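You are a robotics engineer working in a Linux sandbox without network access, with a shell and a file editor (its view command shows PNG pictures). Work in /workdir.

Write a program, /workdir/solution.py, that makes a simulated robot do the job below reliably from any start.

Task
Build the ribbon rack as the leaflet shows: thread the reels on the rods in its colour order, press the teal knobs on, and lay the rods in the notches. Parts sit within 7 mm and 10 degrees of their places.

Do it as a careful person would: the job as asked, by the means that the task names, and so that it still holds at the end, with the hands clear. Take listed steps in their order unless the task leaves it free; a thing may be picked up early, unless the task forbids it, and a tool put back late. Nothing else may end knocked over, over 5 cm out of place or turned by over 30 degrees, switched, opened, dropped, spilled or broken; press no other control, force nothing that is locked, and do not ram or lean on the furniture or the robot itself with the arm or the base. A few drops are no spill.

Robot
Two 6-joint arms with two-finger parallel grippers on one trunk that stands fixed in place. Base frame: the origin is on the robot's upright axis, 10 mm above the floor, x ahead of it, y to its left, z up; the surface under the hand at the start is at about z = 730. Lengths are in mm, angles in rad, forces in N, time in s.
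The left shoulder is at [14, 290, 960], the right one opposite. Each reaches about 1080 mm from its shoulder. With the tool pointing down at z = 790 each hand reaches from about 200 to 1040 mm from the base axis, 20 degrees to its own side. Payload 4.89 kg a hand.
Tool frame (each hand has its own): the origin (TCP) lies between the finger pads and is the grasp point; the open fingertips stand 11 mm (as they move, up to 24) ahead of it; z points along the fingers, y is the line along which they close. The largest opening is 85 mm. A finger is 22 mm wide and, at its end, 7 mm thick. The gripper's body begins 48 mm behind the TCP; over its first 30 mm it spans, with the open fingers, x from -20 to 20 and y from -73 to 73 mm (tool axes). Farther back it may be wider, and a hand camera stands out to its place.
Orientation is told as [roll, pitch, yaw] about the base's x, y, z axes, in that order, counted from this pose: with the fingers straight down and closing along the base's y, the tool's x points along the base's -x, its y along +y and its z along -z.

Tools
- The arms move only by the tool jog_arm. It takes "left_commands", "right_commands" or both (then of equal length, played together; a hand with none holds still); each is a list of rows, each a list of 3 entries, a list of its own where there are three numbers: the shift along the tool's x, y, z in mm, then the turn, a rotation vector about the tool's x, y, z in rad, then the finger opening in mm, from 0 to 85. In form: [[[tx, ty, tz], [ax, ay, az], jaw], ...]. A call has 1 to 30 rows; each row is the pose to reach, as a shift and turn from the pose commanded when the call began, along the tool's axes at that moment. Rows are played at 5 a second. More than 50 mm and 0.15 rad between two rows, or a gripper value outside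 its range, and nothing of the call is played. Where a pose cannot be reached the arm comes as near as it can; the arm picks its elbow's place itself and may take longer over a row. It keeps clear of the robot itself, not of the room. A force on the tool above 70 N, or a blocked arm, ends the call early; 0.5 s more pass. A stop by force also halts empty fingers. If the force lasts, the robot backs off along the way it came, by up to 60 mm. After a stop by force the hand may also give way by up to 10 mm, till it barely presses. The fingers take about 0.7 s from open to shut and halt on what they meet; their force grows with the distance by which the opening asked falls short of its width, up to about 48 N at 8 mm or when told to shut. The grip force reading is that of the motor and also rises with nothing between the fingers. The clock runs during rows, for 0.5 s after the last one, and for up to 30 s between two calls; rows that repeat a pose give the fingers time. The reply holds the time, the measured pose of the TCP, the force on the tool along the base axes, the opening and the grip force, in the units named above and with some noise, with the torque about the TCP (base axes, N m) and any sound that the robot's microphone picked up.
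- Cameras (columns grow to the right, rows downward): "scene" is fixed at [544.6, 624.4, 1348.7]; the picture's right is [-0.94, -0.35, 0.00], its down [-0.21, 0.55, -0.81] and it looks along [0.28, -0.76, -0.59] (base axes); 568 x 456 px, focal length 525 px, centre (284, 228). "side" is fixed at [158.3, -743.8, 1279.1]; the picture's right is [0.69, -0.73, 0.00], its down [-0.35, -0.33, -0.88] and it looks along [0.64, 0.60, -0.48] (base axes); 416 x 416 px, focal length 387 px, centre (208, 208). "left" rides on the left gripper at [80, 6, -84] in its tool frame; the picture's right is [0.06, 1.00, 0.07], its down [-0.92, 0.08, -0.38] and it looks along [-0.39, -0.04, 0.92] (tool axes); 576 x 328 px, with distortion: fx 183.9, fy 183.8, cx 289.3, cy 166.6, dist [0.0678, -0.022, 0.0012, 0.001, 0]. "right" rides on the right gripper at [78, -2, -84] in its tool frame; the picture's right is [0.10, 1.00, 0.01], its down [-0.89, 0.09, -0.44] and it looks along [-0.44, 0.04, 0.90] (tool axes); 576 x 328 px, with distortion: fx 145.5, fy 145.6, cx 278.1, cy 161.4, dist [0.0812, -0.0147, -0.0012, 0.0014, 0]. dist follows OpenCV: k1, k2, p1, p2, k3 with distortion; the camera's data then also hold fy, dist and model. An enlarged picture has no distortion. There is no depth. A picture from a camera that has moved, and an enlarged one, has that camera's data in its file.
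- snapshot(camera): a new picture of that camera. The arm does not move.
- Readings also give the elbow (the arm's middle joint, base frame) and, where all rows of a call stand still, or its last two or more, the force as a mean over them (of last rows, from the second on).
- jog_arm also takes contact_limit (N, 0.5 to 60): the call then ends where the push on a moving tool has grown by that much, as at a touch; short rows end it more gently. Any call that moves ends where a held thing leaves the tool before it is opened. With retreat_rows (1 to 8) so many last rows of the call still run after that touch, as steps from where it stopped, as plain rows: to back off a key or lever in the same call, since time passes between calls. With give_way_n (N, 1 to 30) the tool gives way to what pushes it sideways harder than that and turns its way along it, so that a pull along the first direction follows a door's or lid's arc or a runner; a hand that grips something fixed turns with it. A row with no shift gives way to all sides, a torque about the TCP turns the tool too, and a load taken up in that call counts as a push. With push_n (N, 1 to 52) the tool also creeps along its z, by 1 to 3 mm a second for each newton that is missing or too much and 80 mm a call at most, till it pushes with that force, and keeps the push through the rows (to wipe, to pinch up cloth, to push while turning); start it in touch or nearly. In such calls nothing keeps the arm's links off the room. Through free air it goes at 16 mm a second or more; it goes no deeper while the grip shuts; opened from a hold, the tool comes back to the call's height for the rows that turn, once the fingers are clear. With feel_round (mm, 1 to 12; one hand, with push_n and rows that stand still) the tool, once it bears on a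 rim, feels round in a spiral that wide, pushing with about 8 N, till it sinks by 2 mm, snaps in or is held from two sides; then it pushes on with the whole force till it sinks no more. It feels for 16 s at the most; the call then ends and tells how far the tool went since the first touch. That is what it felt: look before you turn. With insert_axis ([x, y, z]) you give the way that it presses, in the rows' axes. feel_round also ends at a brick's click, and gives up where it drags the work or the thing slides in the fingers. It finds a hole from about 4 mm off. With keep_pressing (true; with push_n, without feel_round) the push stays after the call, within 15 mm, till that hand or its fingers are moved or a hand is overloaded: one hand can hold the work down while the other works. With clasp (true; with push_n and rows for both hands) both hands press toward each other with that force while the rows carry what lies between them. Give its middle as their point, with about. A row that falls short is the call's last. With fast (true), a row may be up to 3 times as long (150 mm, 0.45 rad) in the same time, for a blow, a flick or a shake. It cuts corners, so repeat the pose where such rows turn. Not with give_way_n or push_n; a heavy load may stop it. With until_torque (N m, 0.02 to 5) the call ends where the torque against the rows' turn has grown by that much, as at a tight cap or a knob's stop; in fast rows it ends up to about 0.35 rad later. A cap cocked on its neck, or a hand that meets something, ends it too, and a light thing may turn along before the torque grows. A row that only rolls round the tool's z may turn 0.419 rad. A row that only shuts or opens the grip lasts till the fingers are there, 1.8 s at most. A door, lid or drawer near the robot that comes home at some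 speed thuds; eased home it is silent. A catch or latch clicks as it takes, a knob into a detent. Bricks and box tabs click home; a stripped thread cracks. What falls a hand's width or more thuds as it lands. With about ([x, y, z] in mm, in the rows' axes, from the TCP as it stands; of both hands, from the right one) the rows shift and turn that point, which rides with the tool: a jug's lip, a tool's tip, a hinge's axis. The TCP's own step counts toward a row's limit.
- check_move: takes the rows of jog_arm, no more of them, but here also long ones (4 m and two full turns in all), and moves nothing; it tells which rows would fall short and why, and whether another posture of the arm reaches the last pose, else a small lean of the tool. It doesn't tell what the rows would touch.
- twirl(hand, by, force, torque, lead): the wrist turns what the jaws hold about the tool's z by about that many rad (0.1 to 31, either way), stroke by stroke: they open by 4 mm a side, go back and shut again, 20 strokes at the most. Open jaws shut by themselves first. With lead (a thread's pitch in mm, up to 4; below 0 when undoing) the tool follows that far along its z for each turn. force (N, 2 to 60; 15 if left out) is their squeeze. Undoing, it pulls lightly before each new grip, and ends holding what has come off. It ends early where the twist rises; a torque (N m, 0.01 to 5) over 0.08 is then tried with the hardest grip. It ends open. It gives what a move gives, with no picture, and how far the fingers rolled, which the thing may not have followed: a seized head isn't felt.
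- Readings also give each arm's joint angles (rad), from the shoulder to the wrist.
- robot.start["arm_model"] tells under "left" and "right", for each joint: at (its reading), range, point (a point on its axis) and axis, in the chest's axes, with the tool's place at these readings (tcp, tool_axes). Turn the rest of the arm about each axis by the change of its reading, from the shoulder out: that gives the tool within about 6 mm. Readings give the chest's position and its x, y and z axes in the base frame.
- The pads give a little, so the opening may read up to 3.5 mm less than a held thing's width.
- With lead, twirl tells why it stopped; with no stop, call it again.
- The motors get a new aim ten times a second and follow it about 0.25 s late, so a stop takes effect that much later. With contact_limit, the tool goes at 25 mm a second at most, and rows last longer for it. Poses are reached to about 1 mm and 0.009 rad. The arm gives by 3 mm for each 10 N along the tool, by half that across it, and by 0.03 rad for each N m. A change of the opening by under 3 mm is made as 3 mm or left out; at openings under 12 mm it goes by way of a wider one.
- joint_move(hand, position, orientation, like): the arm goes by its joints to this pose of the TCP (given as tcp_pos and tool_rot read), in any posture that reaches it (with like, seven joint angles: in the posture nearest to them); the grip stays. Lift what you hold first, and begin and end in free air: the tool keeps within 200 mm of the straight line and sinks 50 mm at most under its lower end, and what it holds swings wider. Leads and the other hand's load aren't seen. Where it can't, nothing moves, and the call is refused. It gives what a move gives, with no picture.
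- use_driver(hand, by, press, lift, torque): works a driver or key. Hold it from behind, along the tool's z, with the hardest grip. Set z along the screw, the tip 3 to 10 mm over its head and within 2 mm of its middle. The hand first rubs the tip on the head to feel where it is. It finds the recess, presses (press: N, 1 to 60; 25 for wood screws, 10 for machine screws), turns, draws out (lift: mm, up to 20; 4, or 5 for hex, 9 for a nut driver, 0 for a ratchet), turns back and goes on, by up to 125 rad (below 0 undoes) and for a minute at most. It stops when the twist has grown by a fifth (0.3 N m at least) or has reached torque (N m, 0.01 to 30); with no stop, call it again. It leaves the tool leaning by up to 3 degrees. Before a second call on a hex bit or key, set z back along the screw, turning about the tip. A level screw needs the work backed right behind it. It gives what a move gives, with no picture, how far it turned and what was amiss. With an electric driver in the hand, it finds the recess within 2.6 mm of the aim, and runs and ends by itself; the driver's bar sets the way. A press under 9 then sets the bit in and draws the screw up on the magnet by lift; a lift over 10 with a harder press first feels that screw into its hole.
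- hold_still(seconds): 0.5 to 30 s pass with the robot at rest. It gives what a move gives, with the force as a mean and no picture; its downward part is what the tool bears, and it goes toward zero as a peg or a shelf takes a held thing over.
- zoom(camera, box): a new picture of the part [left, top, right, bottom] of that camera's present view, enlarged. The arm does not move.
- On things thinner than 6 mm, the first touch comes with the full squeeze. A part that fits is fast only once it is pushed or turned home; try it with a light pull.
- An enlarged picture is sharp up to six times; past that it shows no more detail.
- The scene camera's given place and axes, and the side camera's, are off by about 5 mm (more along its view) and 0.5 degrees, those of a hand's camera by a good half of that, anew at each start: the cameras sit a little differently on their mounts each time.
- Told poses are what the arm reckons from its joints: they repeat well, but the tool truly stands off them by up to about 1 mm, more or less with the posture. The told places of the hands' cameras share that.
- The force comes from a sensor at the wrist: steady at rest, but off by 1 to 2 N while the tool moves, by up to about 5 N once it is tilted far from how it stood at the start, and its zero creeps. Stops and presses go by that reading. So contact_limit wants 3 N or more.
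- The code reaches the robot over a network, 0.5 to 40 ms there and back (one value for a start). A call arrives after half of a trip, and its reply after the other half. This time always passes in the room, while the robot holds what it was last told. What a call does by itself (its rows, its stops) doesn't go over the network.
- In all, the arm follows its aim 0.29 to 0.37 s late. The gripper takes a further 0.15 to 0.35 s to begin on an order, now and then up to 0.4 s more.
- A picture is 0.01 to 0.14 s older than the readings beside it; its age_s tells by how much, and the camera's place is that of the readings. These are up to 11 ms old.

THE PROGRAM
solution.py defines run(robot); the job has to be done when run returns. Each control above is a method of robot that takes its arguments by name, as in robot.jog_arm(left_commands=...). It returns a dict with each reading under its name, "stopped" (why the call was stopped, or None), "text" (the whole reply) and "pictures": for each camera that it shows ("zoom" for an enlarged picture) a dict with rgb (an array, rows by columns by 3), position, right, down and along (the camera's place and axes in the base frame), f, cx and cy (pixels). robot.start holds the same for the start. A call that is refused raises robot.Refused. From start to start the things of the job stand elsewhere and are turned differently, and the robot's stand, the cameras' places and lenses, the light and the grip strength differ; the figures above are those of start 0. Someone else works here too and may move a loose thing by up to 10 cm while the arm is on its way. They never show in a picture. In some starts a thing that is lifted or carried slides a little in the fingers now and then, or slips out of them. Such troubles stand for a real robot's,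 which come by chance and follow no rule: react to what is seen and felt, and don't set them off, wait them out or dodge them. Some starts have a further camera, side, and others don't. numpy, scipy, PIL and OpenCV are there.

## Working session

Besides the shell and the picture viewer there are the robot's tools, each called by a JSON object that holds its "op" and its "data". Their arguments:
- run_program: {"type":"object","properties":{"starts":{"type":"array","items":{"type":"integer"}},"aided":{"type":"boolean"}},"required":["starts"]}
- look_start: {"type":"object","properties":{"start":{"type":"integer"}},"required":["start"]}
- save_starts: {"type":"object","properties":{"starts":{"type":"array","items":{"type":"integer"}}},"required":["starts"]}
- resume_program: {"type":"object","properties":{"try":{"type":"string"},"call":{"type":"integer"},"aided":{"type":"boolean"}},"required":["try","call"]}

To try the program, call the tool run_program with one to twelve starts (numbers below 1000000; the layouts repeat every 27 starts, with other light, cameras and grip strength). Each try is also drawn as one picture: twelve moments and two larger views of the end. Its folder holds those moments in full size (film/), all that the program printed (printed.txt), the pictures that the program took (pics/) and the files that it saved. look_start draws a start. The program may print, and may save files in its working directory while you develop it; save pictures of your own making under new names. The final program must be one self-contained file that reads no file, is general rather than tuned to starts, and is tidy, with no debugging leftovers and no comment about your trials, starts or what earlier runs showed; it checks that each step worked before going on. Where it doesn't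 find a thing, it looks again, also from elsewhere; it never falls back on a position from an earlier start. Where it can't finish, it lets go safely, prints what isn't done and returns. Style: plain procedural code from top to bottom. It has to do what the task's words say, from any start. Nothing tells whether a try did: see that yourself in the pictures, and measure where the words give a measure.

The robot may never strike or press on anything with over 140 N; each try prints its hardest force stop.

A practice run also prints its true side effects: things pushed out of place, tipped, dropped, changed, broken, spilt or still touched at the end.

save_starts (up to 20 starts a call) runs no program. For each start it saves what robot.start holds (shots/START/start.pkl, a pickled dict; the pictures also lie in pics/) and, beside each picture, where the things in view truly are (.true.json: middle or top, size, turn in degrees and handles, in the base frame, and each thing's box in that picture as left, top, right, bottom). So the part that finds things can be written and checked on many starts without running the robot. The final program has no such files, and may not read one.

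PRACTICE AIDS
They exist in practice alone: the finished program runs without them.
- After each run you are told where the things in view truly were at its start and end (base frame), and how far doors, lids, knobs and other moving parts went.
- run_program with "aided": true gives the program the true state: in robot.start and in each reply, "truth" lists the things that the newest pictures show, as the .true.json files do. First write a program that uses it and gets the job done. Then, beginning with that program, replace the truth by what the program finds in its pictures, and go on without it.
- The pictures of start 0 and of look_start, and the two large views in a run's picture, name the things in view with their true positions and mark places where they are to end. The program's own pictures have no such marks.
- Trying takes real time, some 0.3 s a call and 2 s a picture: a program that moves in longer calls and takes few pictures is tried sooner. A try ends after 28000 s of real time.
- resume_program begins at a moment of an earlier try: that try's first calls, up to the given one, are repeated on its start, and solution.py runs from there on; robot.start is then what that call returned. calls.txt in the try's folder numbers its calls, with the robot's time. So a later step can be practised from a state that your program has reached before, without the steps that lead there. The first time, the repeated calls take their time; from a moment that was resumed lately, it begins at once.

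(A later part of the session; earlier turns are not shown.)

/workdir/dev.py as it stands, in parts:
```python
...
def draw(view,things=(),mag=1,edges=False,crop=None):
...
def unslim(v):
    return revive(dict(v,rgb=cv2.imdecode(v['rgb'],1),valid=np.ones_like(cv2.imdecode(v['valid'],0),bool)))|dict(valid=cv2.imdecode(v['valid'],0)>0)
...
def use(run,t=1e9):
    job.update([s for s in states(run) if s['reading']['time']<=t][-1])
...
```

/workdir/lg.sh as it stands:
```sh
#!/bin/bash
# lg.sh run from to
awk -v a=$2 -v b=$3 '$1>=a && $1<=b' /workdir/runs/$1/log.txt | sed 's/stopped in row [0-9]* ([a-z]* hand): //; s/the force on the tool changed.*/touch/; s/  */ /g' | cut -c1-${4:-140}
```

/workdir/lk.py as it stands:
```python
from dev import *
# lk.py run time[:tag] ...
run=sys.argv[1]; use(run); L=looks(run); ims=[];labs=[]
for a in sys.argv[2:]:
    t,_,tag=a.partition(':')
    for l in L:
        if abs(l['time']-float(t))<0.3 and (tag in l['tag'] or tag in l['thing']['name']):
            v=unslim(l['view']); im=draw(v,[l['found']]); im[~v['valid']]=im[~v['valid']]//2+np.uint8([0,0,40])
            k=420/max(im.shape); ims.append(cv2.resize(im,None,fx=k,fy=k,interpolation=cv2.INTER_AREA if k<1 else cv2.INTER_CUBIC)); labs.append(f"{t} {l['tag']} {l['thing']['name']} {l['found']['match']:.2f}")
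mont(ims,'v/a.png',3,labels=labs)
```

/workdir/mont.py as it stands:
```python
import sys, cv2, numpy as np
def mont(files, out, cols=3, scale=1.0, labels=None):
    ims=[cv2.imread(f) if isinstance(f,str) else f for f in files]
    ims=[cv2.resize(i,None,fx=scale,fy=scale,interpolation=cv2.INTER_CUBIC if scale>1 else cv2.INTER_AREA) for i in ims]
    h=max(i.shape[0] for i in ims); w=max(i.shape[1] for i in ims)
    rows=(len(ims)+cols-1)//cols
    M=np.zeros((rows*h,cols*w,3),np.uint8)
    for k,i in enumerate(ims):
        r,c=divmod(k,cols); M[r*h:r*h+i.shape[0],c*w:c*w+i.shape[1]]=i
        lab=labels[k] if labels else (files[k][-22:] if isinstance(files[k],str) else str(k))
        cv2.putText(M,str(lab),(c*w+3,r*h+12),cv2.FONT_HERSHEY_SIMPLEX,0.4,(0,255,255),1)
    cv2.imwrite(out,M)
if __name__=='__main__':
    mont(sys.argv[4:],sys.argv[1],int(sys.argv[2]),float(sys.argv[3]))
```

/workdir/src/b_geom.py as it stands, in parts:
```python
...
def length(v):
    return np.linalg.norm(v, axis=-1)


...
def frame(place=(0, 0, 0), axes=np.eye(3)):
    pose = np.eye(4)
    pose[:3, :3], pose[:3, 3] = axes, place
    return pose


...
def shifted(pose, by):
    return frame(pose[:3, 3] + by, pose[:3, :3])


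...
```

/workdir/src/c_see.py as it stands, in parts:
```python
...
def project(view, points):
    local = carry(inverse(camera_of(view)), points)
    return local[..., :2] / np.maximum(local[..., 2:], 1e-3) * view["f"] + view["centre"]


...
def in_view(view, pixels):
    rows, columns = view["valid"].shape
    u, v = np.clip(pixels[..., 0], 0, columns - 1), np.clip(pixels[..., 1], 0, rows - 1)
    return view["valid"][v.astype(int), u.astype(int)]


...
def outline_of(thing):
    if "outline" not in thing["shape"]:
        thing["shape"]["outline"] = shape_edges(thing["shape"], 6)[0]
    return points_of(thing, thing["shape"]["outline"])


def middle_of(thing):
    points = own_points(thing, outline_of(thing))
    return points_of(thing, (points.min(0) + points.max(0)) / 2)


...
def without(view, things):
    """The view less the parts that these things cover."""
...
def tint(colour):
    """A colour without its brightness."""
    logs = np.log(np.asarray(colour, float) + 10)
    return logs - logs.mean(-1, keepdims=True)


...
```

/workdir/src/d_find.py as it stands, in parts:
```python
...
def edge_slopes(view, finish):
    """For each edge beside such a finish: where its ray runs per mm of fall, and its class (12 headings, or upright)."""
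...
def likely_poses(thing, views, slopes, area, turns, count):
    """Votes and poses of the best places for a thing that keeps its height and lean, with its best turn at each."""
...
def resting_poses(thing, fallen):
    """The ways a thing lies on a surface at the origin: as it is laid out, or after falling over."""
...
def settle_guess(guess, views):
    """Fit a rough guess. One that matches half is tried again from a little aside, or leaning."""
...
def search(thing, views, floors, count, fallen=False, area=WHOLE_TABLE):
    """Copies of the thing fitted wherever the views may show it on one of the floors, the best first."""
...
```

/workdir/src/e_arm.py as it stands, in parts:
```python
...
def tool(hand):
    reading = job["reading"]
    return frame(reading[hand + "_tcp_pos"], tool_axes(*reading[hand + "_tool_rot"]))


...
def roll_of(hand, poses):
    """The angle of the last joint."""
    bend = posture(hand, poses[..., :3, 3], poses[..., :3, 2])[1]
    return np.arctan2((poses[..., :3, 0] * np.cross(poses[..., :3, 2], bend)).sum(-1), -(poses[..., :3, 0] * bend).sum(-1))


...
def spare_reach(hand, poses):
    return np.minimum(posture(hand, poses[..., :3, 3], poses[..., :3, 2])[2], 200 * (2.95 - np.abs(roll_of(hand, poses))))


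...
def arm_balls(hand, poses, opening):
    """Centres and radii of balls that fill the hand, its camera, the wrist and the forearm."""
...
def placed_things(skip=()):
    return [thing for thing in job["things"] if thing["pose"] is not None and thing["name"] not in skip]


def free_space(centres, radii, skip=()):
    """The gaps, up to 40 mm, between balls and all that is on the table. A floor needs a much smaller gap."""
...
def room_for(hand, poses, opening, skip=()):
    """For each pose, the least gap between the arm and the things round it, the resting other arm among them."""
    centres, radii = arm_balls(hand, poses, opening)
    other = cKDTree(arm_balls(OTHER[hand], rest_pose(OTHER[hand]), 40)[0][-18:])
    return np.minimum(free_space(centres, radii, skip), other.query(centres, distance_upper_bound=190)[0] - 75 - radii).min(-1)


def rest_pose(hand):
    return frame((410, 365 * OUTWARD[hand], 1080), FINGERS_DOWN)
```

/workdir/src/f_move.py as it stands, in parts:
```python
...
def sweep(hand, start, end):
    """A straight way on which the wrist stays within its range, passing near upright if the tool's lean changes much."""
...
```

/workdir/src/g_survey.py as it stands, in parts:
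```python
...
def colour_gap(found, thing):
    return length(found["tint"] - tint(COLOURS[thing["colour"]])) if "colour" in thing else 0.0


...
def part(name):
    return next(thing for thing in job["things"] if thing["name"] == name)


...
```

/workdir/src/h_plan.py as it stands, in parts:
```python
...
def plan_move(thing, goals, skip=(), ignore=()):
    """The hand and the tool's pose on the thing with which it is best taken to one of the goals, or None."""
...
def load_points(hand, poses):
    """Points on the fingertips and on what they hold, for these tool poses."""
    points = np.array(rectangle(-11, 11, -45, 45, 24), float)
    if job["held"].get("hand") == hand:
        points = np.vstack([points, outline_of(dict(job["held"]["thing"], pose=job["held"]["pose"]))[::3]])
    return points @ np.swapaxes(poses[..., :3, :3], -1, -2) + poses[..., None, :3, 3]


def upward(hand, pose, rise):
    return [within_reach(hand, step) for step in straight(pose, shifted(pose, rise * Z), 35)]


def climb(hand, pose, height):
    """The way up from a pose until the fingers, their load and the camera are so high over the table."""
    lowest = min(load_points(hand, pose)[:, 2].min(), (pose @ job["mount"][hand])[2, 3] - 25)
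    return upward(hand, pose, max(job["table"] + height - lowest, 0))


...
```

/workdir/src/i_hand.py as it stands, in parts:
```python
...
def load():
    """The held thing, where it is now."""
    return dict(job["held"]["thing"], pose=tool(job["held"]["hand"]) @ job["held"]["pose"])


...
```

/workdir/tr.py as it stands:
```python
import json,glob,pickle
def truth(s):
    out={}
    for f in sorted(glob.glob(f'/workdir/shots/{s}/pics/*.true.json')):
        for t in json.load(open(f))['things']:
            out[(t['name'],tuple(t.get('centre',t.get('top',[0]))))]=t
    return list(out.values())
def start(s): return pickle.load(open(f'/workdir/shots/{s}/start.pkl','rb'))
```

{"op": "resume_program", "data": {"try": "013_start6", "call": 464, "aided": true}}

```text
start 6: the program ran to its end; ended at 678 s after 6 calls; force stops 0; side effects: rr knob1 is still touched; picture: runs/014_start6/film.png
truly, at the start (base frame, mm): ribbon rack base middle [768.0, -36.0, 753.0], turned -85.0 degrees; rack side middle [902.0, 188.0, 803.0], turned 75.0 degrees; reel rod middle [665.0, 74.0, 817.0], turned -96.0 degrees; pink twine reel middle [747.0, 327.0, 761.0], turned -27.0 degrees; yellow twine reel middle [871.0, -435.0, 761.0], turned -6.0 degrees; green twine reel middle [887.0, 79.0, 761.0], turned -66.0 degrees; blue twine reel middle [745.0, -336.0, 761.0], turned -3.0 degrees; purple twine reel middle [638.0, 206.0, 761.0], turned 143.0 degrees; red twine reel middle [949.0, -352.0, 758.0], turned 59.0 degrees; rack side middle [893.0, -327.0, 803.0], turned 94.0 degrees; reel rod middle [846.0, -506.0, 817.0], turned 2.0 degrees; blue ribbon reel middle [607.0, -323.0, 759.0], turned 101.0 degrees; red ribbon reel middle [832.0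, -269.0, 761.0], turned -68.0 degrees; yellow ribbon reel middle [843.0, 259.0, 761.0], turned 44.0 degrees; purple ribbon reel middle [736.0, 238.0, 761.0], turned -13.0 degrees; pink ribbon reel middle [758.0, 142.0, 761.0], turned -173.0 degrees
truly, at the end (base frame, mm): ribbon rack base middle [768.0, -37.0, 753.0], turned -85.0 degrees; rack side middle [763.0, 27.0, 799.0], turned 5.0 degrees; reel rod middle [680.0, 152.0, 825.0], turned -96.0 degrees; pink twine reel middle [631.0, -174.0, 780.0], turned -54.0 degrees; yellow twine reel middle [631.0, -174.0, 797.0], turned 34.0 degrees; green twine reel middle [632.0, -175.0, 815.0], turned -73.0 degrees; blue twine reel middle [632.0, -174.0, 832.0], turned 9.0 degrees; purple twine reel middle [632.0, -174.0, 849.0], turned 140.0 degrees; red twine reel middle [632.0, -174.0, 867.0], turned 64.0 degrees; rack side middle [773.0, -100.0, 799.0], turned 5.0 degrees; reel rod middle [632.0, -174.0, 817.0], turned 32.0 degrees; blue ribbon reel middle [680.0, 152.0, 788.0], turned 99.0 degrees; red ribbon reel middle [681.0, 152.0, 805.0], turned -46.0 degrees; yellow ribbon reel middle [680.0, 152.0, 823.0], turned 2.0 degrees; purple ribbon reel middle [680.0, 151.0, 840.0], turned -31.0 degrees; pink ribbon reel middle [680.0, 152.0, 858.0], turned -145.0 degrees
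still [0. 0. 0.] [-0.4, 0.1, 0.7]  False
push5 [ 0.3  0.1 -0.1] [-0.3, -0.1, 4.7]  False
push8 [ 0.1 -0.2 -0.1] [-0.1, 0.1, 7.1]  False
push12 [ 0.7 -0.2 -0.1] [-0.4, -0.3, 10.9]  False
push18 [ 1.8  0.8 -0.3] [-0.5, -0.9, 19.1]  False
push25 [ 2.1  0.4 -0.4] [-0.2, -0.2, 23.1]  False
```

```bash
cd /workdir && cat > solution.py <<'E'
import numpy as np
from scipy.spatial.transform import Rotation
def run(robot):
    r=robot.start; h='left' if r['left_tcp_pos'][2]<r['right_tcp_pos'][2] else 'right'; p0=np.array(r[h+'_tcp_pos']); S={'r':r}
    ax=lambda r:Rotation.from_euler('xyz',r[h+'_tool_rot']).as_matrix()@np.diag([-1.,1,-1]); A0=ax(r)
    def go(ps,**k):
        r=S['r']; A=ax(r)
        S['r']=r=robot.jog_arm(**{h+'_commands':[[(A.T@(p0+p-r[h+'_tcp_pos'])).tolist(),Rotation.from_matrix(A.T@A0).as_rotvec().tolist(),0] for p in ps]},**k)
        return (np.array(r[h+'_tcp_pos'])-p0).round(1).tolist()
    out=[]
    for rad,n in ((0,1),(1,6),(2,8)):
        for k in range(n):
            x,y=rad*np.cos(k*6.283/n),rad*np.sin(k*6.283/n)
            for _ in range(3): go([(x,y,6)]*2)
            p=go([(x,y,z) for z in (4,2,0,-2,-3)],contact_limit=4); out.append(p)
            go([(p[0],p[1],z) for z in (0,3,6)])
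    print(str(out).replace(' ',''))
E
```

```text
(no output)
```

{"op": "resume_program", "data": {"try": "013_start6", "call": 464, "aided": true}}

```text
start 6: the program ran to its end; ended at 763 s after 75 calls; force stops 0; side effects: rr knob1 is still touched; picture: runs/015_start6/film.png
truly, at the start (base frame, mm): ribbon rack base middle [768.0, -36.0, 753.0], turned -85.0 degrees; rack side middle [902.0, 188.0, 803.0], turned 75.0 degrees; reel rod middle [665.0, 74.0, 817.0], turned -96.0 degrees; pink twine reel middle [747.0, 327.0, 761.0], turned -27.0 degrees; yellow twine reel middle [871.0, -435.0, 761.0], turned -6.0 degrees; green twine reel middle [887.0, 79.0, 761.0], turned -66.0 degrees; blue twine reel middle [745.0, -336.0, 761.0], turned -3.0 degrees; purple twine reel middle [638.0, 206.0, 761.0], turned 143.0 degrees; red twine reel middle [949.0, -352.0, 758.0], turned 59.0 degrees; rack side middle [893.0, -327.0, 803.0], turned 94.0 degrees; reel rod middle [846.0, -506.0, 817.0], turned 2.0 degrees; blue ribbon reel middle [607.0, -323.0, 759.0], turned 101.0 degrees; red ribbon reel middle [832.0, -269.0, 761.0], turned -68.0 degrees; yellow ribbon reel middle [843.0, 259.0, 761.0], turned 44.0 degrees; purple ribbon reel middle [736.0, 238.0, 761.0], turned -13.0 degrees; pink ribbon reel middle [758.0, 142.0, 761.0], turned -173.0 degrees
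truly, at the end (base frame, mm): ribbon rack base middle [768.0, -37.0, 753.0], turned -85.0 degrees; rack side middle [763.0, 27.0, 799.0], turned 5.0 degrees; reel rod middle [680.0, 152.0, 825.0], turned -96.0 degrees; pink twine reel middle [630.0, -174.0, 780.0], turned -54.0 degrees; yellow twine reel middle [630.0, -174.0, 797.0], turned 34.0 degrees; green twine reel middle [631.0, -175.0, 815.0], turned -73.0 degrees; blue twine reel middle [631.0, -174.0, 832.0], turned 9.0 degrees; purple twine reel middle [630.0, -174.0, 850.0], turned 140.0 degrees; red twine reel middle [630.0, -174.0, 867.0], turned 64.0 degrees; rack side middle [773.0, -100.0, 799.0], turned 5.0 degrees; reel rod middle [631.0, -175.0, 817.0], turned 32.0 degrees; blue ribbon reel middle [680.0, 152.0, 788.0], turned 99.0 degrees; red ribbon reel middle [681.0, 152.0, 805.0], turned -46.0 degrees; yellow ribbon reel middle [680.0, 152.0, 823.0], turned 2.0 degrees; purple ribbon reel middle [680.0, 151.0, 840.0], turned -31.0 degrees; pink ribbon reel middle [680.0, 152.0, 858.0], turned -145.0 degrees
[[0.1,0.2,0.0],[1.4,-0.7,-2.9],[0.6,0.8,0.0],[-0.3,1.6,0.2],[-0.5,-0.1,0.0],[-0.4,-1.4,-0.1],[0.2,-0.2,-0.1],[2.0,-0.4,-3.1],[0.7,1.6,0.0],[0.1,1.2,0.1],[-0.2,1.0,0.0],[-1.6,-0.2,0.1],[-1.4,-2.1,0.0],[1.0,-2.1,-0.1],[1.4,-1.2,-3.0]]
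```

```bash
cd /workdir && t=$(grep -m1 "TROUBLE" runs/013_start15/log.txt | awk '{print int($1)}'); grep -m1 stock runs/013_start15/log.txt | grep -o "('[a-z ]*', None)\|('[a-z]* rod', ([^)]*))"; ./lg.sh 013_start15 $((t-45)) 1100 125 | grep -v "reel\|width\|   on \| on \[" | grep -v "place twine rod 0.[89]\|core" | head -48
```

```text
('ribbon rod', (0.86, [674.0, -404.0, 747.0], 0))
('twine rod', None)
 358.3 place ribbon rod 0.93 [ 0.24 0.56 -0.03]
 399.0 stock [('twine rod', None)]
 399.0 TROUBLE the twine rod is nowhere to be seen
 435.0 stock [('twine rod', None)]
 435.0 TROUBLE the twine rod is nowhere to be seen
 471.3 stock [('twine rod', None)]
 471.3 TROUBLE the twine rod is nowhere to be seen
 507.4 stock [('twine rod', (0.87, [641.0, 366.0, 755.0], 94))]
 507.4 take twine rod left 3.1 [641.1 365.9 755.06] 94.26 -94.0
 532.5 slipped? 0.57 0.65
 532.5 load twine rod 0.57 [-0.63 0.3 -0.64] [ 0.01 0.22 -0.15]
 537.5 stop touch
 537.5 down [ 0.07 -0.35 -1.05] [-0.2, 0.1, 0.2]
 540.7 place twine rod 0.76 [-1.61 1.13 -0.02]
 540.7 take twine rod right 3.79 [574.46 -39.23 756.29] 94.0 52.0
 551.8 place twine rod 0.76 [ 0.07 -0.48 -0.01]
 555.5 place twine rod 0.69 [ 0.22 0.26 -0.02]
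 568.0 slipped? 0.64 0.67
 568.0 load twine rod 0.64 [-0.04 -0.02 0.58] [-0.23 0.46 0.3 ]
 572.7 stop touch
 572.7 down [0.89 0.43 0.64] [-1.4, -0.2, 0.9]
 757.9 STEP press_knob ('ribbon',) 0 call 762
 757.9 take second knob left 0.34 [755.12 150.45 747.13] 0.63 0.0
 764.9 place second knob 0.82 [-0.03 -0.02 0.01]
 768.7 place second knob 0.88 [ 0.15 0.19 -0.04]
 776.0 load second knob 0.78 [-0.39 0.02 0.27] [-0.61 -0.05 0. ]
 776.0 place ribbon rod 0.94 [-0.31 0.72 -0.02]
 786.1 place second knob 0.83 [ 0.32 -0.43 0.03]
 788.7 place second knob 0.83 [-0.01 0.06 0.04]
 792.0 stop touch
 793.5 press 15 False [ 0.14 -0.48 2.07] [-0.4, 0.2, 15.2]
 794.9 ! heard: snap
 794.9 press 25 True [ 1.04 -0.48 0.87] [-0.7, 0.4, 24.0]
 796.2 STEP press_knob ('twine',) 0 call 788
 796.2 take first knob right 0.13 [ 714.9 -329.15 747.29] 0.57 0.0
 802.8 place first knob 0.83 [ 0.28 -0.17 -0.02]
 806.5 place first knob 0.9 [ 0.15 -0.01 -0.05]
 815.4 load first knob 0.79 [-0.4 -0.47 -0.14] [ 0.01 -0.53 0. ]
 823.4 place first knob 0.83 [ 0.22 -0.07 0.01]
 825.7 place first knob 0.88 [0.43 0.12 0. ]
 829.1 stop touch
 830.6 press 15 False [0.19 0.09 1.14] [-0.3, -0.4, 14.0]
 832.0 ! heard: snap
 832.0 press 25 True [ 0.49 0.09 -0.16] [-0.9, -0.7, 24.3]
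 833.3 STEP lay_rod ('ribbon',) 0 call 812
 833.3 take ribbon rod left 1.41 [672.74 120.21 746.71] 0.0 -65.0
 841.1 place ribbon rod 0.95 [-0.41 -0.97 0.01]
 844.8 place ribbon rod 0.9 [0.04 0.2 0.04]
```

```bash
cd /workdir; ./lg.sh 013_start15 806 824 110; ./lg.sh 013_start15 872 925 150 | grep -v core
```

```text
 806.5 place first knob 0.9 [ 0.15 -0.01 -0.05]
 810.3 width 31.2 31.39 [ 0.11 0.18 -0.32]
 815.4 load first knob 0.79 [-0.4 -0.47 -0.14] [ 0.01 -0.53 0. ]
 815.4 place twine rod 0.94 [-0.28 -0.48 -0.02]
 815.4 core 0.54 [0.17 0.36 0.01]
 820.3 on [-0.09 -0.09 -0.02] [-0.1, -0.3, 1.2]
 823.4 place first knob 0.83 [ 0.22 -0.07 0.01]
 876.4 place twine rod 0.95 [0.15 0.25 0. ]
 880.3 place twine rod 0.95 [ 0.41 0.14 -0.01]
 883.5 width 38.7 39.24 [ 0.13 0.42 -0.02]
 885.2 ! heard: pop, thud, thud, thud, thud
 885.2 stop the held thing left the tool; the commanded pose is now the
 886.6 ! heard: thud
 886.6 TROUBLE the held thing left the tool; the commanded pose is now the measured one
 886.6 STEP lay_rod ('twine',) 1 call 839
 894.1 slipped? 0.28 0.35
 894.1 load twine rod 0.28 [ 0.02 0.04 -0.07] [0.11 0.35 0.24]
 894.1 place base 0.77 [ 0.83 -0.19 -0.01]
 896.6 slipped? 0.24 0.35
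 896.6 load twine rod 0.35 [-0.77 0.91 11.18] [-0.05 0.83 0.2 ]
 903.6 laid [ 0.7 -0.06 -0.75] [-0.9, -0.6, 0.5]
 905.3 ! heard: thud
 907.1 aside? 0.1 0.17
 907.1 place twine rod 0.1 [1.06 0.34 0.01]
 907.1 TROUBLE the twine rod is not where it was expected
 907.1 STEP lay_rod ('twine',) 2 call 851
 924.5 stock [('twine rod', None)]
```

```bash
cd /workdir && grep "take twine" runs/013_start15/log.txt | tail -1; grep -n " 88[0-9]\.[0-9]" runs/013_start15/calls.txt | cut -c1-100 | paste -sd' '; python lk.py 013_start15 880.3 894.1:load 907.1; grep -h -A12 "STEP lay_rod" runs/01[23]_*/log.txt | grep "take\|width" | awk '/take/{printf "%s:%s ",substr($3,1,1),$NF} /width/{printf "(%.1f) ",$3-$4}'
```

```text
 866.5 take twine rod right 3.36 [575.98 -39.92 739.64] 0.0 -65.0
834:834 880.3 s jog_arm 835:835 880.3 s zoom 836:836 882.1 s jog_arm 837:837 883.5 s jog_arm 838:838 885.2 s jog_arm 839:839 886.6 s jog_arm 840:840 887.5 s jog_arm 841:841 889.2 s jog_arm
r:-65.0 (-0.4) t:-65.0 (-0.7) r:-65.0 (-0.5) t:-75.0 (-1.0) r:-65.0 (-1.3) t:-65.0 (-0.3) r:-65.0 (-0.6) t:-55.0 t:-55.0 (-0.4) r:-65.0 (-0.1) t:-65.0 (-0.3) r:-65.0 (-0.7) t:-65.0 (-0.5) r:-65.0 (-0.6) t:-55.0 (-0.4) r:-65.0 (-0.6) t:-65.0 (-0.5) r:-65.0 (-0.5) t:-65.0 (-0.5) r:-55.0 (-0.5) t:-65.0 (-0.7) r:-65.0 (-1.3) t:-65.0 (-1.6) r:-65.0 (-0.6) t:-65.0 (-0.5) r:-65.0 (-1.1) t:-65.0 (-0.6) r:-65.0 (-0.4) t:-65.0 (-0.1) r:-65.0 (-0.4) t:-65.0 (-0.4) r:-65.0 (-1.4) t:-65.0 (-1.2) r:-65.0 (-0.6) t:-65.0 (-0.4) 
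```

View /workdir/v/a.png

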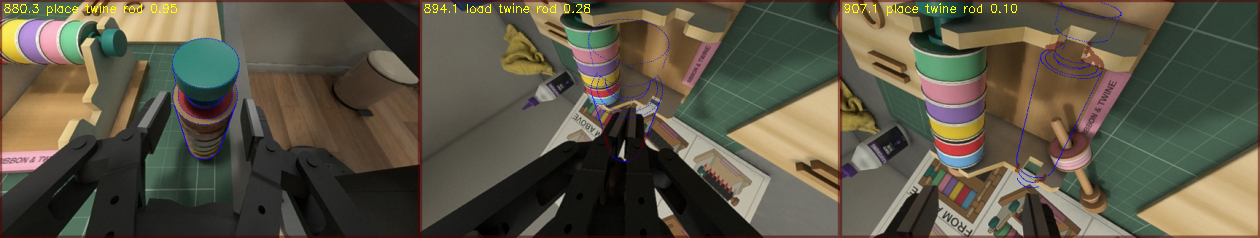

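```bash
cd /workdir && for r in 012_start11 013_start12; do grep -B4 "slipped out" runs/$r/log.txt | cut -c1-70; done; cat > solution.py <<'E'
import numpy as np,re
def run(robot):
    h='right'; r=robot.start; p0=np.array(r[h+'_tcp_pos'])
    from scipy.spatial.transform import Rotation
    A=Rotation.from_euler('xyz',r[h+'_tool_rot']).as_matrix()@np.diag([-1.,1,-1])
    def go(dz,jaw,n=1):
        r=robot.jog_arm(right_commands=[[(A.T@[0,0,dz*(k+1)/n]).tolist(),[0,0,0],jaw] for k in range(n)])
        print(r['time'],round(r[h+'_tcp_pos'][2]-p0[2]),r[h+'_width'],r[h+'_grasp_force'],r[h+'_wrist_force'],re.findall('heard.*',r['text']),bool(r['stopped']))
    go(0,0); go(0,0,10)
    for k in range(5): go(6,0); robot.snapshot(camera='right')
    go(60,0,3)
E
```

```text
 335.0   place pink ribbon reel 0.94 [-0.08 -0.   -0.1 ]
 338.9   width 48.0 48.89 [0.34 0.27 0.25]
 343.1   ! heard: thud
 343.1   stop stopped in row 13 (right hand): the held thing left the 
 344.5 TROUBLE the pink ribbon reel slipped out of the fingers
 574.3   place purple twine reel 0.91 [-0.05  0.06 -0.07]
 577.7   width 36.0 37.52 [-0.35  0.3  -0.64]
 581.3   ! heard: thud
 581.3   stop stopped in row 10 (left hand): the held thing left the t
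 582.7 TROUBLE the purple twine reel slipped out of the fingers
```

{"op": "resume_program", "data": {"try": "013_start15", "call": 836, "aided": true}}

```text
start 15: the program ran to its end; ended at 892 s after 13 calls; force stops 0; side effects: rr knob1 on the floor; picture: runs/016_start15/film.png
truly, at the start (base frame, mm): ribbon rack base middle [759.0, -74.0, 749.0], turned -174.0 degrees; rack side middle [809.0, 218.0, 800.0], turned 92.0 degrees; reel rod middle [636.0, 439.0, 750.0], turned -168.0 degrees; pink twine reel middle [803.0, 91.0, 755.0], turned 66.0 degrees; yellow twine reel middle [630.0, -260.0, 757.0], turned -89.0 degrees; green twine reel middle [565.0, 324.0, 757.0], turned -92.0 degrees; blue twine reel middle [831.0, -196.0, 757.0], turned -68.0 degrees; purple twine reel middle [850.0, 252.0, 757.0], turned -119.0 degrees; red twine reel middle [770.0, -264.0, 757.0], turned -67.0 degrees; rack side middle [855.0, -312.0, 800.0], turned -82.0 degrees; reel rod middle [674.0, -403.0, 821.0], turned -31.0 degrees; blue ribbon reel middle [710.0, 332.0, 757.0], turned -90.0 degrees; red ribbon reel middle [613.0, -389.0, 757.0], turned 107.0 degrees; yellow ribbon reel middle [784.0, -460.0, 754.0], turned 90.0 degrees; purple ribbon reel middle [541.0, 204.0, 757.0], turned -162.0 degrees; pink ribbon reel middle [591.0, -198.0, 749.0], turned 127.0 degrees
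truly, at the end (base frame, mm): ribbon rack base middle [759.0, -74.0, 749.0], turned -174.0 degrees; rack side middle [696.0, -80.0, 795.0], turned -83.0 degrees; reel rod middle [609.0, -85.0, 759.0], turned -48.0 degrees; pink twine reel middle [628.0, -67.0, 760.0], turned -46.0 degrees; yellow twine reel middle [610.0, -85.0, 759.0], turned -47.0 degrees; green twine reel middle [601.0, -107.0, 760.0], turned 134.0 degrees; blue twine reel middle [581.0, -111.0, 759.0], turned -46.0 degrees; purple twine reel middle [568.0, -124.0, 759.0], turned 134.0 degrees; red twine reel middle [546.0, -140.0, 771.0], turned -16.0 degrees; rack side middle [822.0, -66.0, 795.0], turned -84.0 degrees; reel rod middle [771.0, -107.0, 831.0], turned -84.0 degrees; blue ribbon reel middle [808.0, -103.0, 830.0], turned -84.0 degrees; red ribbon reel middle [790.0, -105.0, 830.0], turned 96.0 degrees; yellow ribbon reel middle [769.0, -107.0, 830.0], turned 96.0 degrees; purple ribbon reel middle [752.0, -109.0, 830.0], turned 96.0 degrees; pink ribbon reel middle [734.0, -111.0, 830.0], turned 96.0 degrees
883.7 0 38.7 46.9 [1.3, -0.6, 1.4] [] False
886.3 0 38.7 46.8 [1.2, -0.6, 1.3] [] False
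887.4 7 0.0 37.7 [0.6, -0.1, 0.7] ['heard: pop, thud, thud, thud'] True
888.3 13 0.0 38.4 [1.1, -0.3, 0.3] ['heard: thud, thud'] False
889.1 19 0.0 37.8 [0.8, -0.6, 0.0] ['heard: thud'] False
890.0 25 0.0 37.6 [0.8, -0.5, 0.0] [] False
890.9 31 0.0 37.4 [0.8, -0.3, -0.3] [] False
892.1 91 0.0 37.7 [0.6, -0.7, 0.0] [] False
```

```bash
cd /workdir; cat > x1.py <<'E'
import numpy as np,re
def run(robot):
    h='right'; r=robot.start; p0=np.array(r[h+'_tcp_pos']); S={'r':r}
    from scipy.spatial.transform import Rotation
    A=Rotation.from_euler('xyz',r[h+'_tool_rot']).as_matrix()@np.diag([-1.,1,-1])
    def go(z,jaw,n=1,say=False):
        d=p0+[0,0,z]-S['r'][h+'_tcp_pos'] if z is not None else np.zeros(3)
        S['r']=r=robot.jog_arm(right_commands=[[(A.T@d*(k+1)/n).tolist(),[0,0,0],jaw] for k in range(n)])
        if say or 'heard' in r['text']: print(round(r[h+'_tcp_pos'][2]-p0[2]),r[h+'_width'],r[h+'_grasp_force'],r[h+'_wrist_force'][2],re.findall('heard.*',r['text']))
        return 'heard' in r['text']
    for z,jaw in TRIALS:
        go(z,56,2); go(None,jaw,1,True)
        if go(z+7,jaw) or go(z+25,jaw,3,True): return
        robot.snapshot(camera='right'); go(z,jaw,6); go(None,56)
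E
(cat x1.py; echo "TRIALS=[(9,37),(0,37),(9,0),(0,0)]") > solution.py
```

```text
(no output)
```

{"op": "resume_program", "data": {"try": "013_start15", "call": 836, "aided": true}}

```text
start 15: the program ran to its end; ended at 914 s after 28 calls; force stops 0; side effects: the hand isn't clear of rr twine blue; picture: runs/017_start15/film.png
truly, at the start (base frame, mm): ribbon rack base middle [759.0, -74.0, 749.0], turned -174.0 degrees; rack side middle [809.0, 218.0, 800.0], turned 92.0 degrees; reel rod middle [636.0, 439.0, 750.0], turned -168.0 degrees; pink twine reel middle [803.0, 91.0, 755.0], turned 66.0 degrees; yellow twine reel middle [630.0, -260.0, 757.0], turned -89.0 degrees; green twine reel middle [565.0, 324.0, 757.0], turned -92.0 degrees; blue twine reel middle [831.0, -196.0, 757.0], turned -68.0 degrees; purple twine reel middle [850.0, 252.0, 757.0], turned -119.0 degrees; red twine reel middle [770.0, -264.0, 757.0], turned -67.0 degrees; rack side middle [855.0, -312.0, 800.0], turned -82.0 degrees; reel rod middle [674.0, -403.0, 821.0], turned -31.0 degrees; blue ribbon reel middle [710.0, 332.0, 757.0], turned -90.0 degrees; red ribbon reel middle [613.0, -389.0, 757.0], turned 107.0 degrees; yellow ribbon reel middle [784.0, -460.0, 754.0], turned 90.0 degrees; purple ribbon reel middle [541.0, 204.0, 757.0], turned -162.0 degrees; pink ribbon reel middle [591.0, -198.0, 749.0], turned 127.0 degrees
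truly, at the end (base frame, mm): ribbon rack base middle [759.0, -74.0, 749.0], turned -174.0 degrees; rack side middle [696.0, -80.0, 795.0], turned -83.0 degrees; reel rod middle [576.0, -40.0, 813.0], turned 53.0 degrees; pink twine reel middle [576.0, -40.0, 776.0], turned 105.0 degrees; yellow twine reel middle [576.0, -40.0, 794.0], turned -52.0 degrees; green twine reel middle [577.0, -40.0, 811.0], turned -122.0 degrees; blue twine reel middle [577.0, -40.0, 829.0], turned 9.0 degrees; purple twine reel middle [577.0, -40.0, 846.0], turned -149.0 degrees; red twine reel middle [576.0, -40.0, 864.0], turned -5.0 degrees; rack side middle [822.0, -66.0, 795.0], turned -84.0 degrees; reel rod middle [771.0, -107.0, 831.0], turned -84.0 degrees; blue ribbon reel middle [808.0, -103.0, 830.0], turned -84.0 degrees; red ribbon reel middle [790.0, -105.0, 830.0], turned 96.0 degrees; yellow ribbon reel middle [769.0, -107.0, 830.0], turned 96.0 degrees; purple ribbon reel middle [752.0, -109.0, 830.0], turned 96.0 degrees; pink ribbon reel middle [734.0, -111.0, 830.0], turned 96.0 degrees
10 38.7 16.5 0.1 []
34 38.7 16.6 -1.0 []
0 38.7 16.5 0.7 []
25 38.7 16.7 -1.1 []
9 38.7 47.0 0.3 []
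34 38.7 47.0 -0.6 []
0 38.7 46.7 1.8 []
25 38.7 46.2 -1.1 []
```

```bash
cd /workdir && (cat x1.py; echo "TRIALS=[(0,37)]") | sed 's/go(z,56,2); //' > solution.py
```

```text
(no output)
```

{"op": "resume_program", "data": {"try": "013_start15", "call": 836, "aided": true}}

```text
start 15: the program ran to its end; ended at 889 s after 6 calls; force stops 0; side effects: the hand isn't clear of rr twine blue; picture: runs/018_start15/film.png
truly, at the start (base frame, mm): ribbon rack base middle [759.0, -74.0, 749.0], turned -174.0 degrees; rack side middle [809.0, 218.0, 800.0], turned 92.0 degrees; reel rod middle [636.0, 439.0, 750.0], turned -168.0 degrees; pink twine reel middle [803.0, 91.0, 755.0], turned 66.0 degrees; yellow twine reel middle [630.0, -260.0, 757.0], turned -89.0 degrees; green twine reel middle [565.0, 324.0, 757.0], turned -92.0 degrees; blue twine reel middle [831.0, -196.0, 757.0], turned -68.0 degrees; purple twine reel middle [850.0, 252.0, 757.0], turned -119.0 degrees; red twine reel middle [770.0, -264.0, 757.0], turned -67.0 degrees; rack side middle [855.0, -312.0, 800.0], turned -82.0 degrees; reel rod middle [674.0, -403.0, 821.0], turned -31.0 degrees; blue ribbon reel middle [710.0, 332.0, 757.0], turned -90.0 degrees; red ribbon reel middle [613.0, -389.0, 757.0], turned 107.0 degrees; yellow ribbon reel middle [784.0, -460.0, 754.0], turned 90.0 degrees; purple ribbon reel middle [541.0, 204.0, 757.0], turned -162.0 degrees; pink ribbon reel middle [591.0, -198.0, 749.0], turned 127.0 degrees
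truly, at the end (base frame, mm): ribbon rack base middle [759.0, -74.0, 749.0], turned -174.0 degrees; rack side middle [696.0, -80.0, 795.0], turned -83.0 degrees; reel rod middle [577.0, -38.0, 813.0], turned 44.0 degrees; pink twine reel middle [576.0, -38.0, 776.0], turned 97.0 degrees; yellow twine reel middle [577.0, -39.0, 794.0], turned -58.0 degrees; green twine reel middle [577.0, -38.0, 811.0], turned -122.0 degrees; blue twine reel middle [577.0, -38.0, 829.0], turned 9.0 degrees; purple twine reel middle [576.0, -38.0, 846.0], turned -149.0 degrees; red twine reel middle [577.0, -39.0, 864.0], turned -7.0 degrees; rack side middle [822.0, -66.0, 795.0], turned -84.0 degrees; reel rod middle [771.0, -107.0, 831.0], turned -84.0 degrees; blue ribbon reel middle [808.0, -103.0, 830.0], turned -84.0 degrees; red ribbon reel middle [790.0, -105.0, 830.0], turned 96.0 degrees; yellow ribbon reel middle [769.0, -107.0, 830.0], turned 96.0 degrees; purple ribbon reel middle [752.0, -109.0, 830.0], turned 96.0 degrees; pink ribbon reel middle [734.0, -111.0, 830.0], turned 96.0 degrees
0 38.7 17.3 0.8 []
25 38.7 17.3 -0.7 []
```

```bash
cd /workdir; cat > t25.py <<'E'
from dev import *
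def ld(run,k):
    D=pickle.load(open(f'runs/{run}/tour{k}.pkl','rb')); job.update(D['job']); return [unslim(v) for v in D['views']]
V=ld('013_start16',2); th=part('yellow ribbon reel'); ims=[]
for f in search(th,V,job['table']+np.array([0,8,17]),3)[:2]: print(f['match'],f['pose'][:3,3],f.get('tint'),{c:round(length(f['tint']-tint(COLOURS[c])),2) for c in COLOURS})
print([(t['name'],t['pose'][:2,3].round().tolist(),round(colour_gap(t,t),2)) for t in placed_things() if t['kind']=='ribbon'])
p=np.array([489,356,760.]); ims+=[draw(v,[],1,crop=(p,200)) for v in V if in_view(v,project(v,p))][:4]
V=ld('013_start15',2); th=part('twine rod'); slopes=[edge_slopes(v,'wood') for v in V]; G=[]
for rest,fl in itertools.product(resting_poses(th,True),job['table']+np.array([0,8,17])):
    G+=likely_poses(dict(th,pose=shifted(rest,fl*Z)),V,slopes,WHOLE_TABLE,np.radians(np.arange(0,360,4)),17)
G.sort(key=lambda g:-g[0]); print([round(float(g[0]),3) for g in G[:12]])
for k,(s,P) in enumerate(G):
    g=dict(th,pose=P)
    if length(middle_of(g)[:2]-[636,439])<60: print(k,round(float(s),3),P[:3,3],P[:3,2],settle_guess(g,V)['match'])
p=np.array([636,439,750.]); ims+=[draw(v,[],1,crop=(p,200)) for v in V if in_view(v,project(v,p))][:6]
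mont(ims,'v/a.png',5)
E
python t25.py; tail -n 26 runs/013_start22/log.txt | head -8 | cut -c1-120
```

```text
0.8785607196401799 [488.42 356.32 754.65] [ 0.18  0.15 -0.33] {'red': np.float64(0.66), 'pink': np.float64(0.44), 'yellow': np.float64(0.32), 'green': np.float64(0.53), 'blue': np.float64(0.8), 'purple': np.float64(0.66)}
0.46048109965635736 [659.2  250.81 749.86] [ 0.08 -0.02 -0.08] {'red': np.float64(0.63), 'pink': np.float64(0.17), 'yellow': np.float64(0.63), 'green': np.float64(0.39), 'blue': np.float64(0.54), 'purple': np.float64(0.34)}
[('red ribbon reel', [573.0, 170.0], np.float64(0.06)), ('pink ribbon reel', [619.0, 332.0], np.float64(0.12)), ('green ribbon reel', [529.0, -144.0], np.float64(0.03)), ('blue ribbon reel', [476.0, -343.0], np.float64(0.04)), ('purple ribbon reel', [543.0, -329.0], np.float64(0.01))]
[0.062, 0.062, 0.058, 0.058, 0.056, 0.055, 0.054, 0.054, 0.054, 0.051, 0.05, 0.048]
0 0.062 [637.   364.   756.31] [-0.03  1.   -0.07] 0.8735751295336788
30 0.041 [619.   535.   756.31] [ 0.17 -0.98 -0.07] 0.2739463601532567
60 0.03 [640.   367.   755.33] [-0.03  1.    0.09] 0.8751300728407908
 142.5   load first side 0.87 [0.33 0.1  0.53] [0.08 0.   0.14]
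 142.5   place base 0.88 [0.48 0.71 0.  ]
 147.8   in [-0.    0.05 -0.47] [-0.5, 0.8, 0.9]
 150.9   place base 0.89 [0.33 0.1  0.11]
 150.9   place first side 0.84 [-0.49 -0.46 -0.05]
 150.9 STEP seat_side ((65, 0, 0),) 0 call 150
 150.9 take second side right 0.88 [ 882.25 -311.83  762.4 ] 0.22 0.0
 150.9 TROUBLE the arm finds no free way
```

View /workdir/v/a.png

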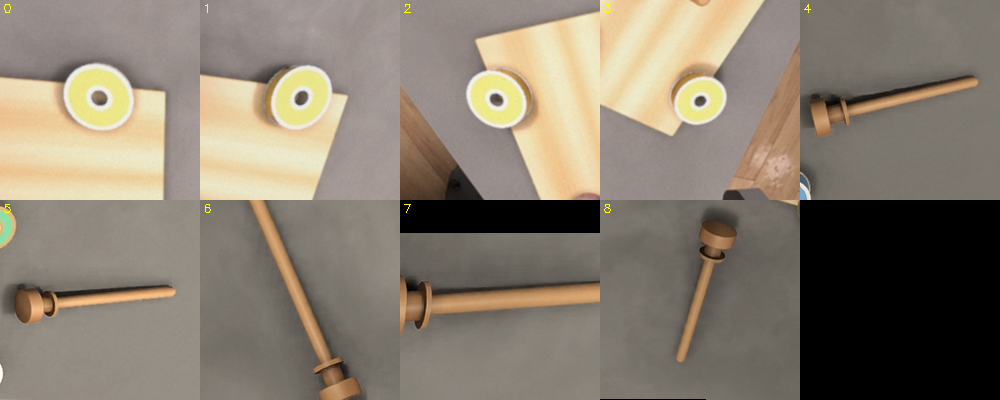

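```bash
cd /workdir && cat >> dev.py <<'E'
def ld(run,k):
    D=pickle.load(open(f'/workdir/runs/{run}/{k if isinstance(k,str) else "tour%d"%k}.pkl','rb')); job.update(D['job']); return [unslim(v) for v in D['views']]
E
cat > t26.py <<'E'
from dev import *
for k in (2,3):
    V=ld('013_start15',k); th=part('twine rod'); tall=[t for t in placed_things() if t['kind'] in('side','rod')]; W=[without(v,tall) for v in V]
    for fallen in (False,True):
        print(k,[(round(float(f['match']),2),f['pose'][:3,3].round().tolist(),round(outline_of(f)[:,2].min()-job['table'],1)) for f in search(th,W,job['table']+np.array([0,8,17]),5,fallen)[:5]])
use('013_start22',151); b=part('base'); g=plan_move(part('second side'),[b['pose']@frame(b['size']*SLOTS[1])])
for hand,goal in (('left',rest_pose('left')),('right',upward('right',g['start']@g['tool'],100)[-1])):
    print(hand,tool(hand)[:3,3],roll_of(hand,tool(hand)),spare_reach(hand,tool(hand)),goal[:3,3],roll_of(hand,goal))
    for height in (195,300):
        up, down = climb(hand, tool(hand), height), climb(hand, goal, height)[::-1]; A=np.array(sweep(hand,up[-1],down[0]))
        print('  ',room_for(hand,A,50).min(),free_space(load_points(hand,A),0).min(),spare_reach(hand,A).min())
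E
python t26.py
```

```text
2 [(0.17, [816.0, -2.0, 748.0], np.float64(8.7)), (0.15, [815.0, -2.0, 757.0], np.float64(17.6)), (0.14, [815.0, -3.0, 739.0], np.float64(-0.1)), (0.0, [696.0, -122.0, 740.0], np.float64(0.5)), (0.0, [696.0, -128.0, 748.0], np.float64(8.5))]
2 [(0.18, [539.0, 81.0, 771.0], np.float64(16.3)), (0.15, [547.0, 82.0, 766.0], np.float64(9.9)), (0.07, [566.0, 203.0, 774.0], np.float64(15.0)), (0.05, [808.0, -158.0, 769.0], np.float64(13.8)), (0.0, [835.0, -152.0, 764.0], np.float64(8.4))]
3 [(0.21, [708.0, -130.0, 742.0], np.float64(2.5)), (0.14, [653.0, 135.0, 749.0], np.float64(10.2)), (0.0, [698.0, 118.0, 757.0], np.float64(17.5)), (0.0, [700.0, -88.0, 740.0], np.float64(0.5)), (0.0, [706.0, -128.0, 757.0], np.float64(17.5))]
3 [(0.24, [811.0, -150.0, 773.0], np.float64(17.8)), (0.16, [678.0, -59.0, 751.0], np.float64(-3.5)), (0.11, [699.0, -220.0, 765.0], np.float64(9.0)), (0.09, [560.0, 166.0, 767.0], np.float64(12.2)), (0.0, [811.0, 1.0, 763.0], np.float64(8.3))]
left [717.3 -21.2 915.1] 1.8008104824692837 107.09137429427437 [ 410.  365. 1080.] -0.23199997930835553
   0.5378843373486006 40.0 84.29507476113747
   -0.11714581167450433 40.0 83.61923219234325
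right [ 409.6 -364.9 1078.9] 0.2350333719667869 83.52692577561749 [ 881.6  -306.32  924.96] 1.7358877125346484
   40.0 40.0 56.28909413512838
   40.0 40.0 16.548391229709523
```

```bash
cd /workdir && cat > t26.py <<'E'
from dev import *
use('013_start22',151); hand='left'; goal=rest_pose(hand)
c,r=arm_balls(hand,goal,50); g=free_space(c,r); i=g.argmin(); print(g.min(),i-len(r),c[i],job['bench'],job['clutter'].query(c[i]))
for d in sorted(glob.glob('runs/01[23]_*')):
    use(d[5:]); B=job['bench']; print(d[14:],'%.0f %.0f %.0f|'%(B[0,3],B[1,3],np.degrees(np.arctan2(B[1,0],B[0,0]))),[round(room_for(h,rest_pose(h),50)) for h in HANDS],end='; ')
E
python t26.py
```

```text
4.9983327094261085 -6 [ 281.87  472.42 1322.  ] [[  0.98  -0.19   0.   743.23]
 [  0.19   0.98   0.   -51.71]
 [ -0.    -0.     1.   752.69]
 [  0.     0.     0.     1.  ]] (810.9673940013737, 3776)
1 720 -24 7| [40, 40]; 10 770 68 5| [40, 40]; 11 630 55 5| [40, 40]; 12 711 106 2| [40, 40]; 13 763 -3 5| [40, 40]; 17 670 4 3| [40, 40]; 2 800 -145 -4| [25, 40]; 4 796 -88 -2| [40, 40]; 5 711 -95 0| [39, 40]; 6 783 -59 -6| [40, 40]; 8 700 124 4| [40, 39]; 9 603 24 12| [40, 40]; 12 711 106 4| [40, 40]; 14 711 89 5| [40, 40]; 15 715 -58 0| [40, 40]; 16 621 0 1| [40, 40]; 18 693 46 -6| [40, 40]; 19 713 -14 7| [40, 40]; 20 713 -72 -4| [40, 40]; 21 617 43 -2| [40, 40]; 22 743 -52 11| [5, 40]; 23 679 114 4| [40, 40]; 6 783 -59 -6| [40, 40]; 8 700 124 4| [40, 40]; 
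```

```bash
cd /workdir && python - <<'E'
from tr import *
import numpy as np
print([int(start(s)['pictures']['scene']['position'][1]) for s in range(27)])
from mont import mont
import cv2
mont([cv2.resize(start(s)['pictures']['left']['rgb'][:,:,::-1],None,fx=.4,fy=.4,interpolation=cv2.INTER_AREA) for s in (2,4,5,22,20,6,24,25,26,8)],'v/a.png',5)
E
```

```text
[624, -493, -739, -676, -673, -475, 848, -605, 696, 717, -304, 673, 767, -406, -428, 764, 654, 681, -361, 669, -653, 577, -697, 59, 932, 669, 789]
```

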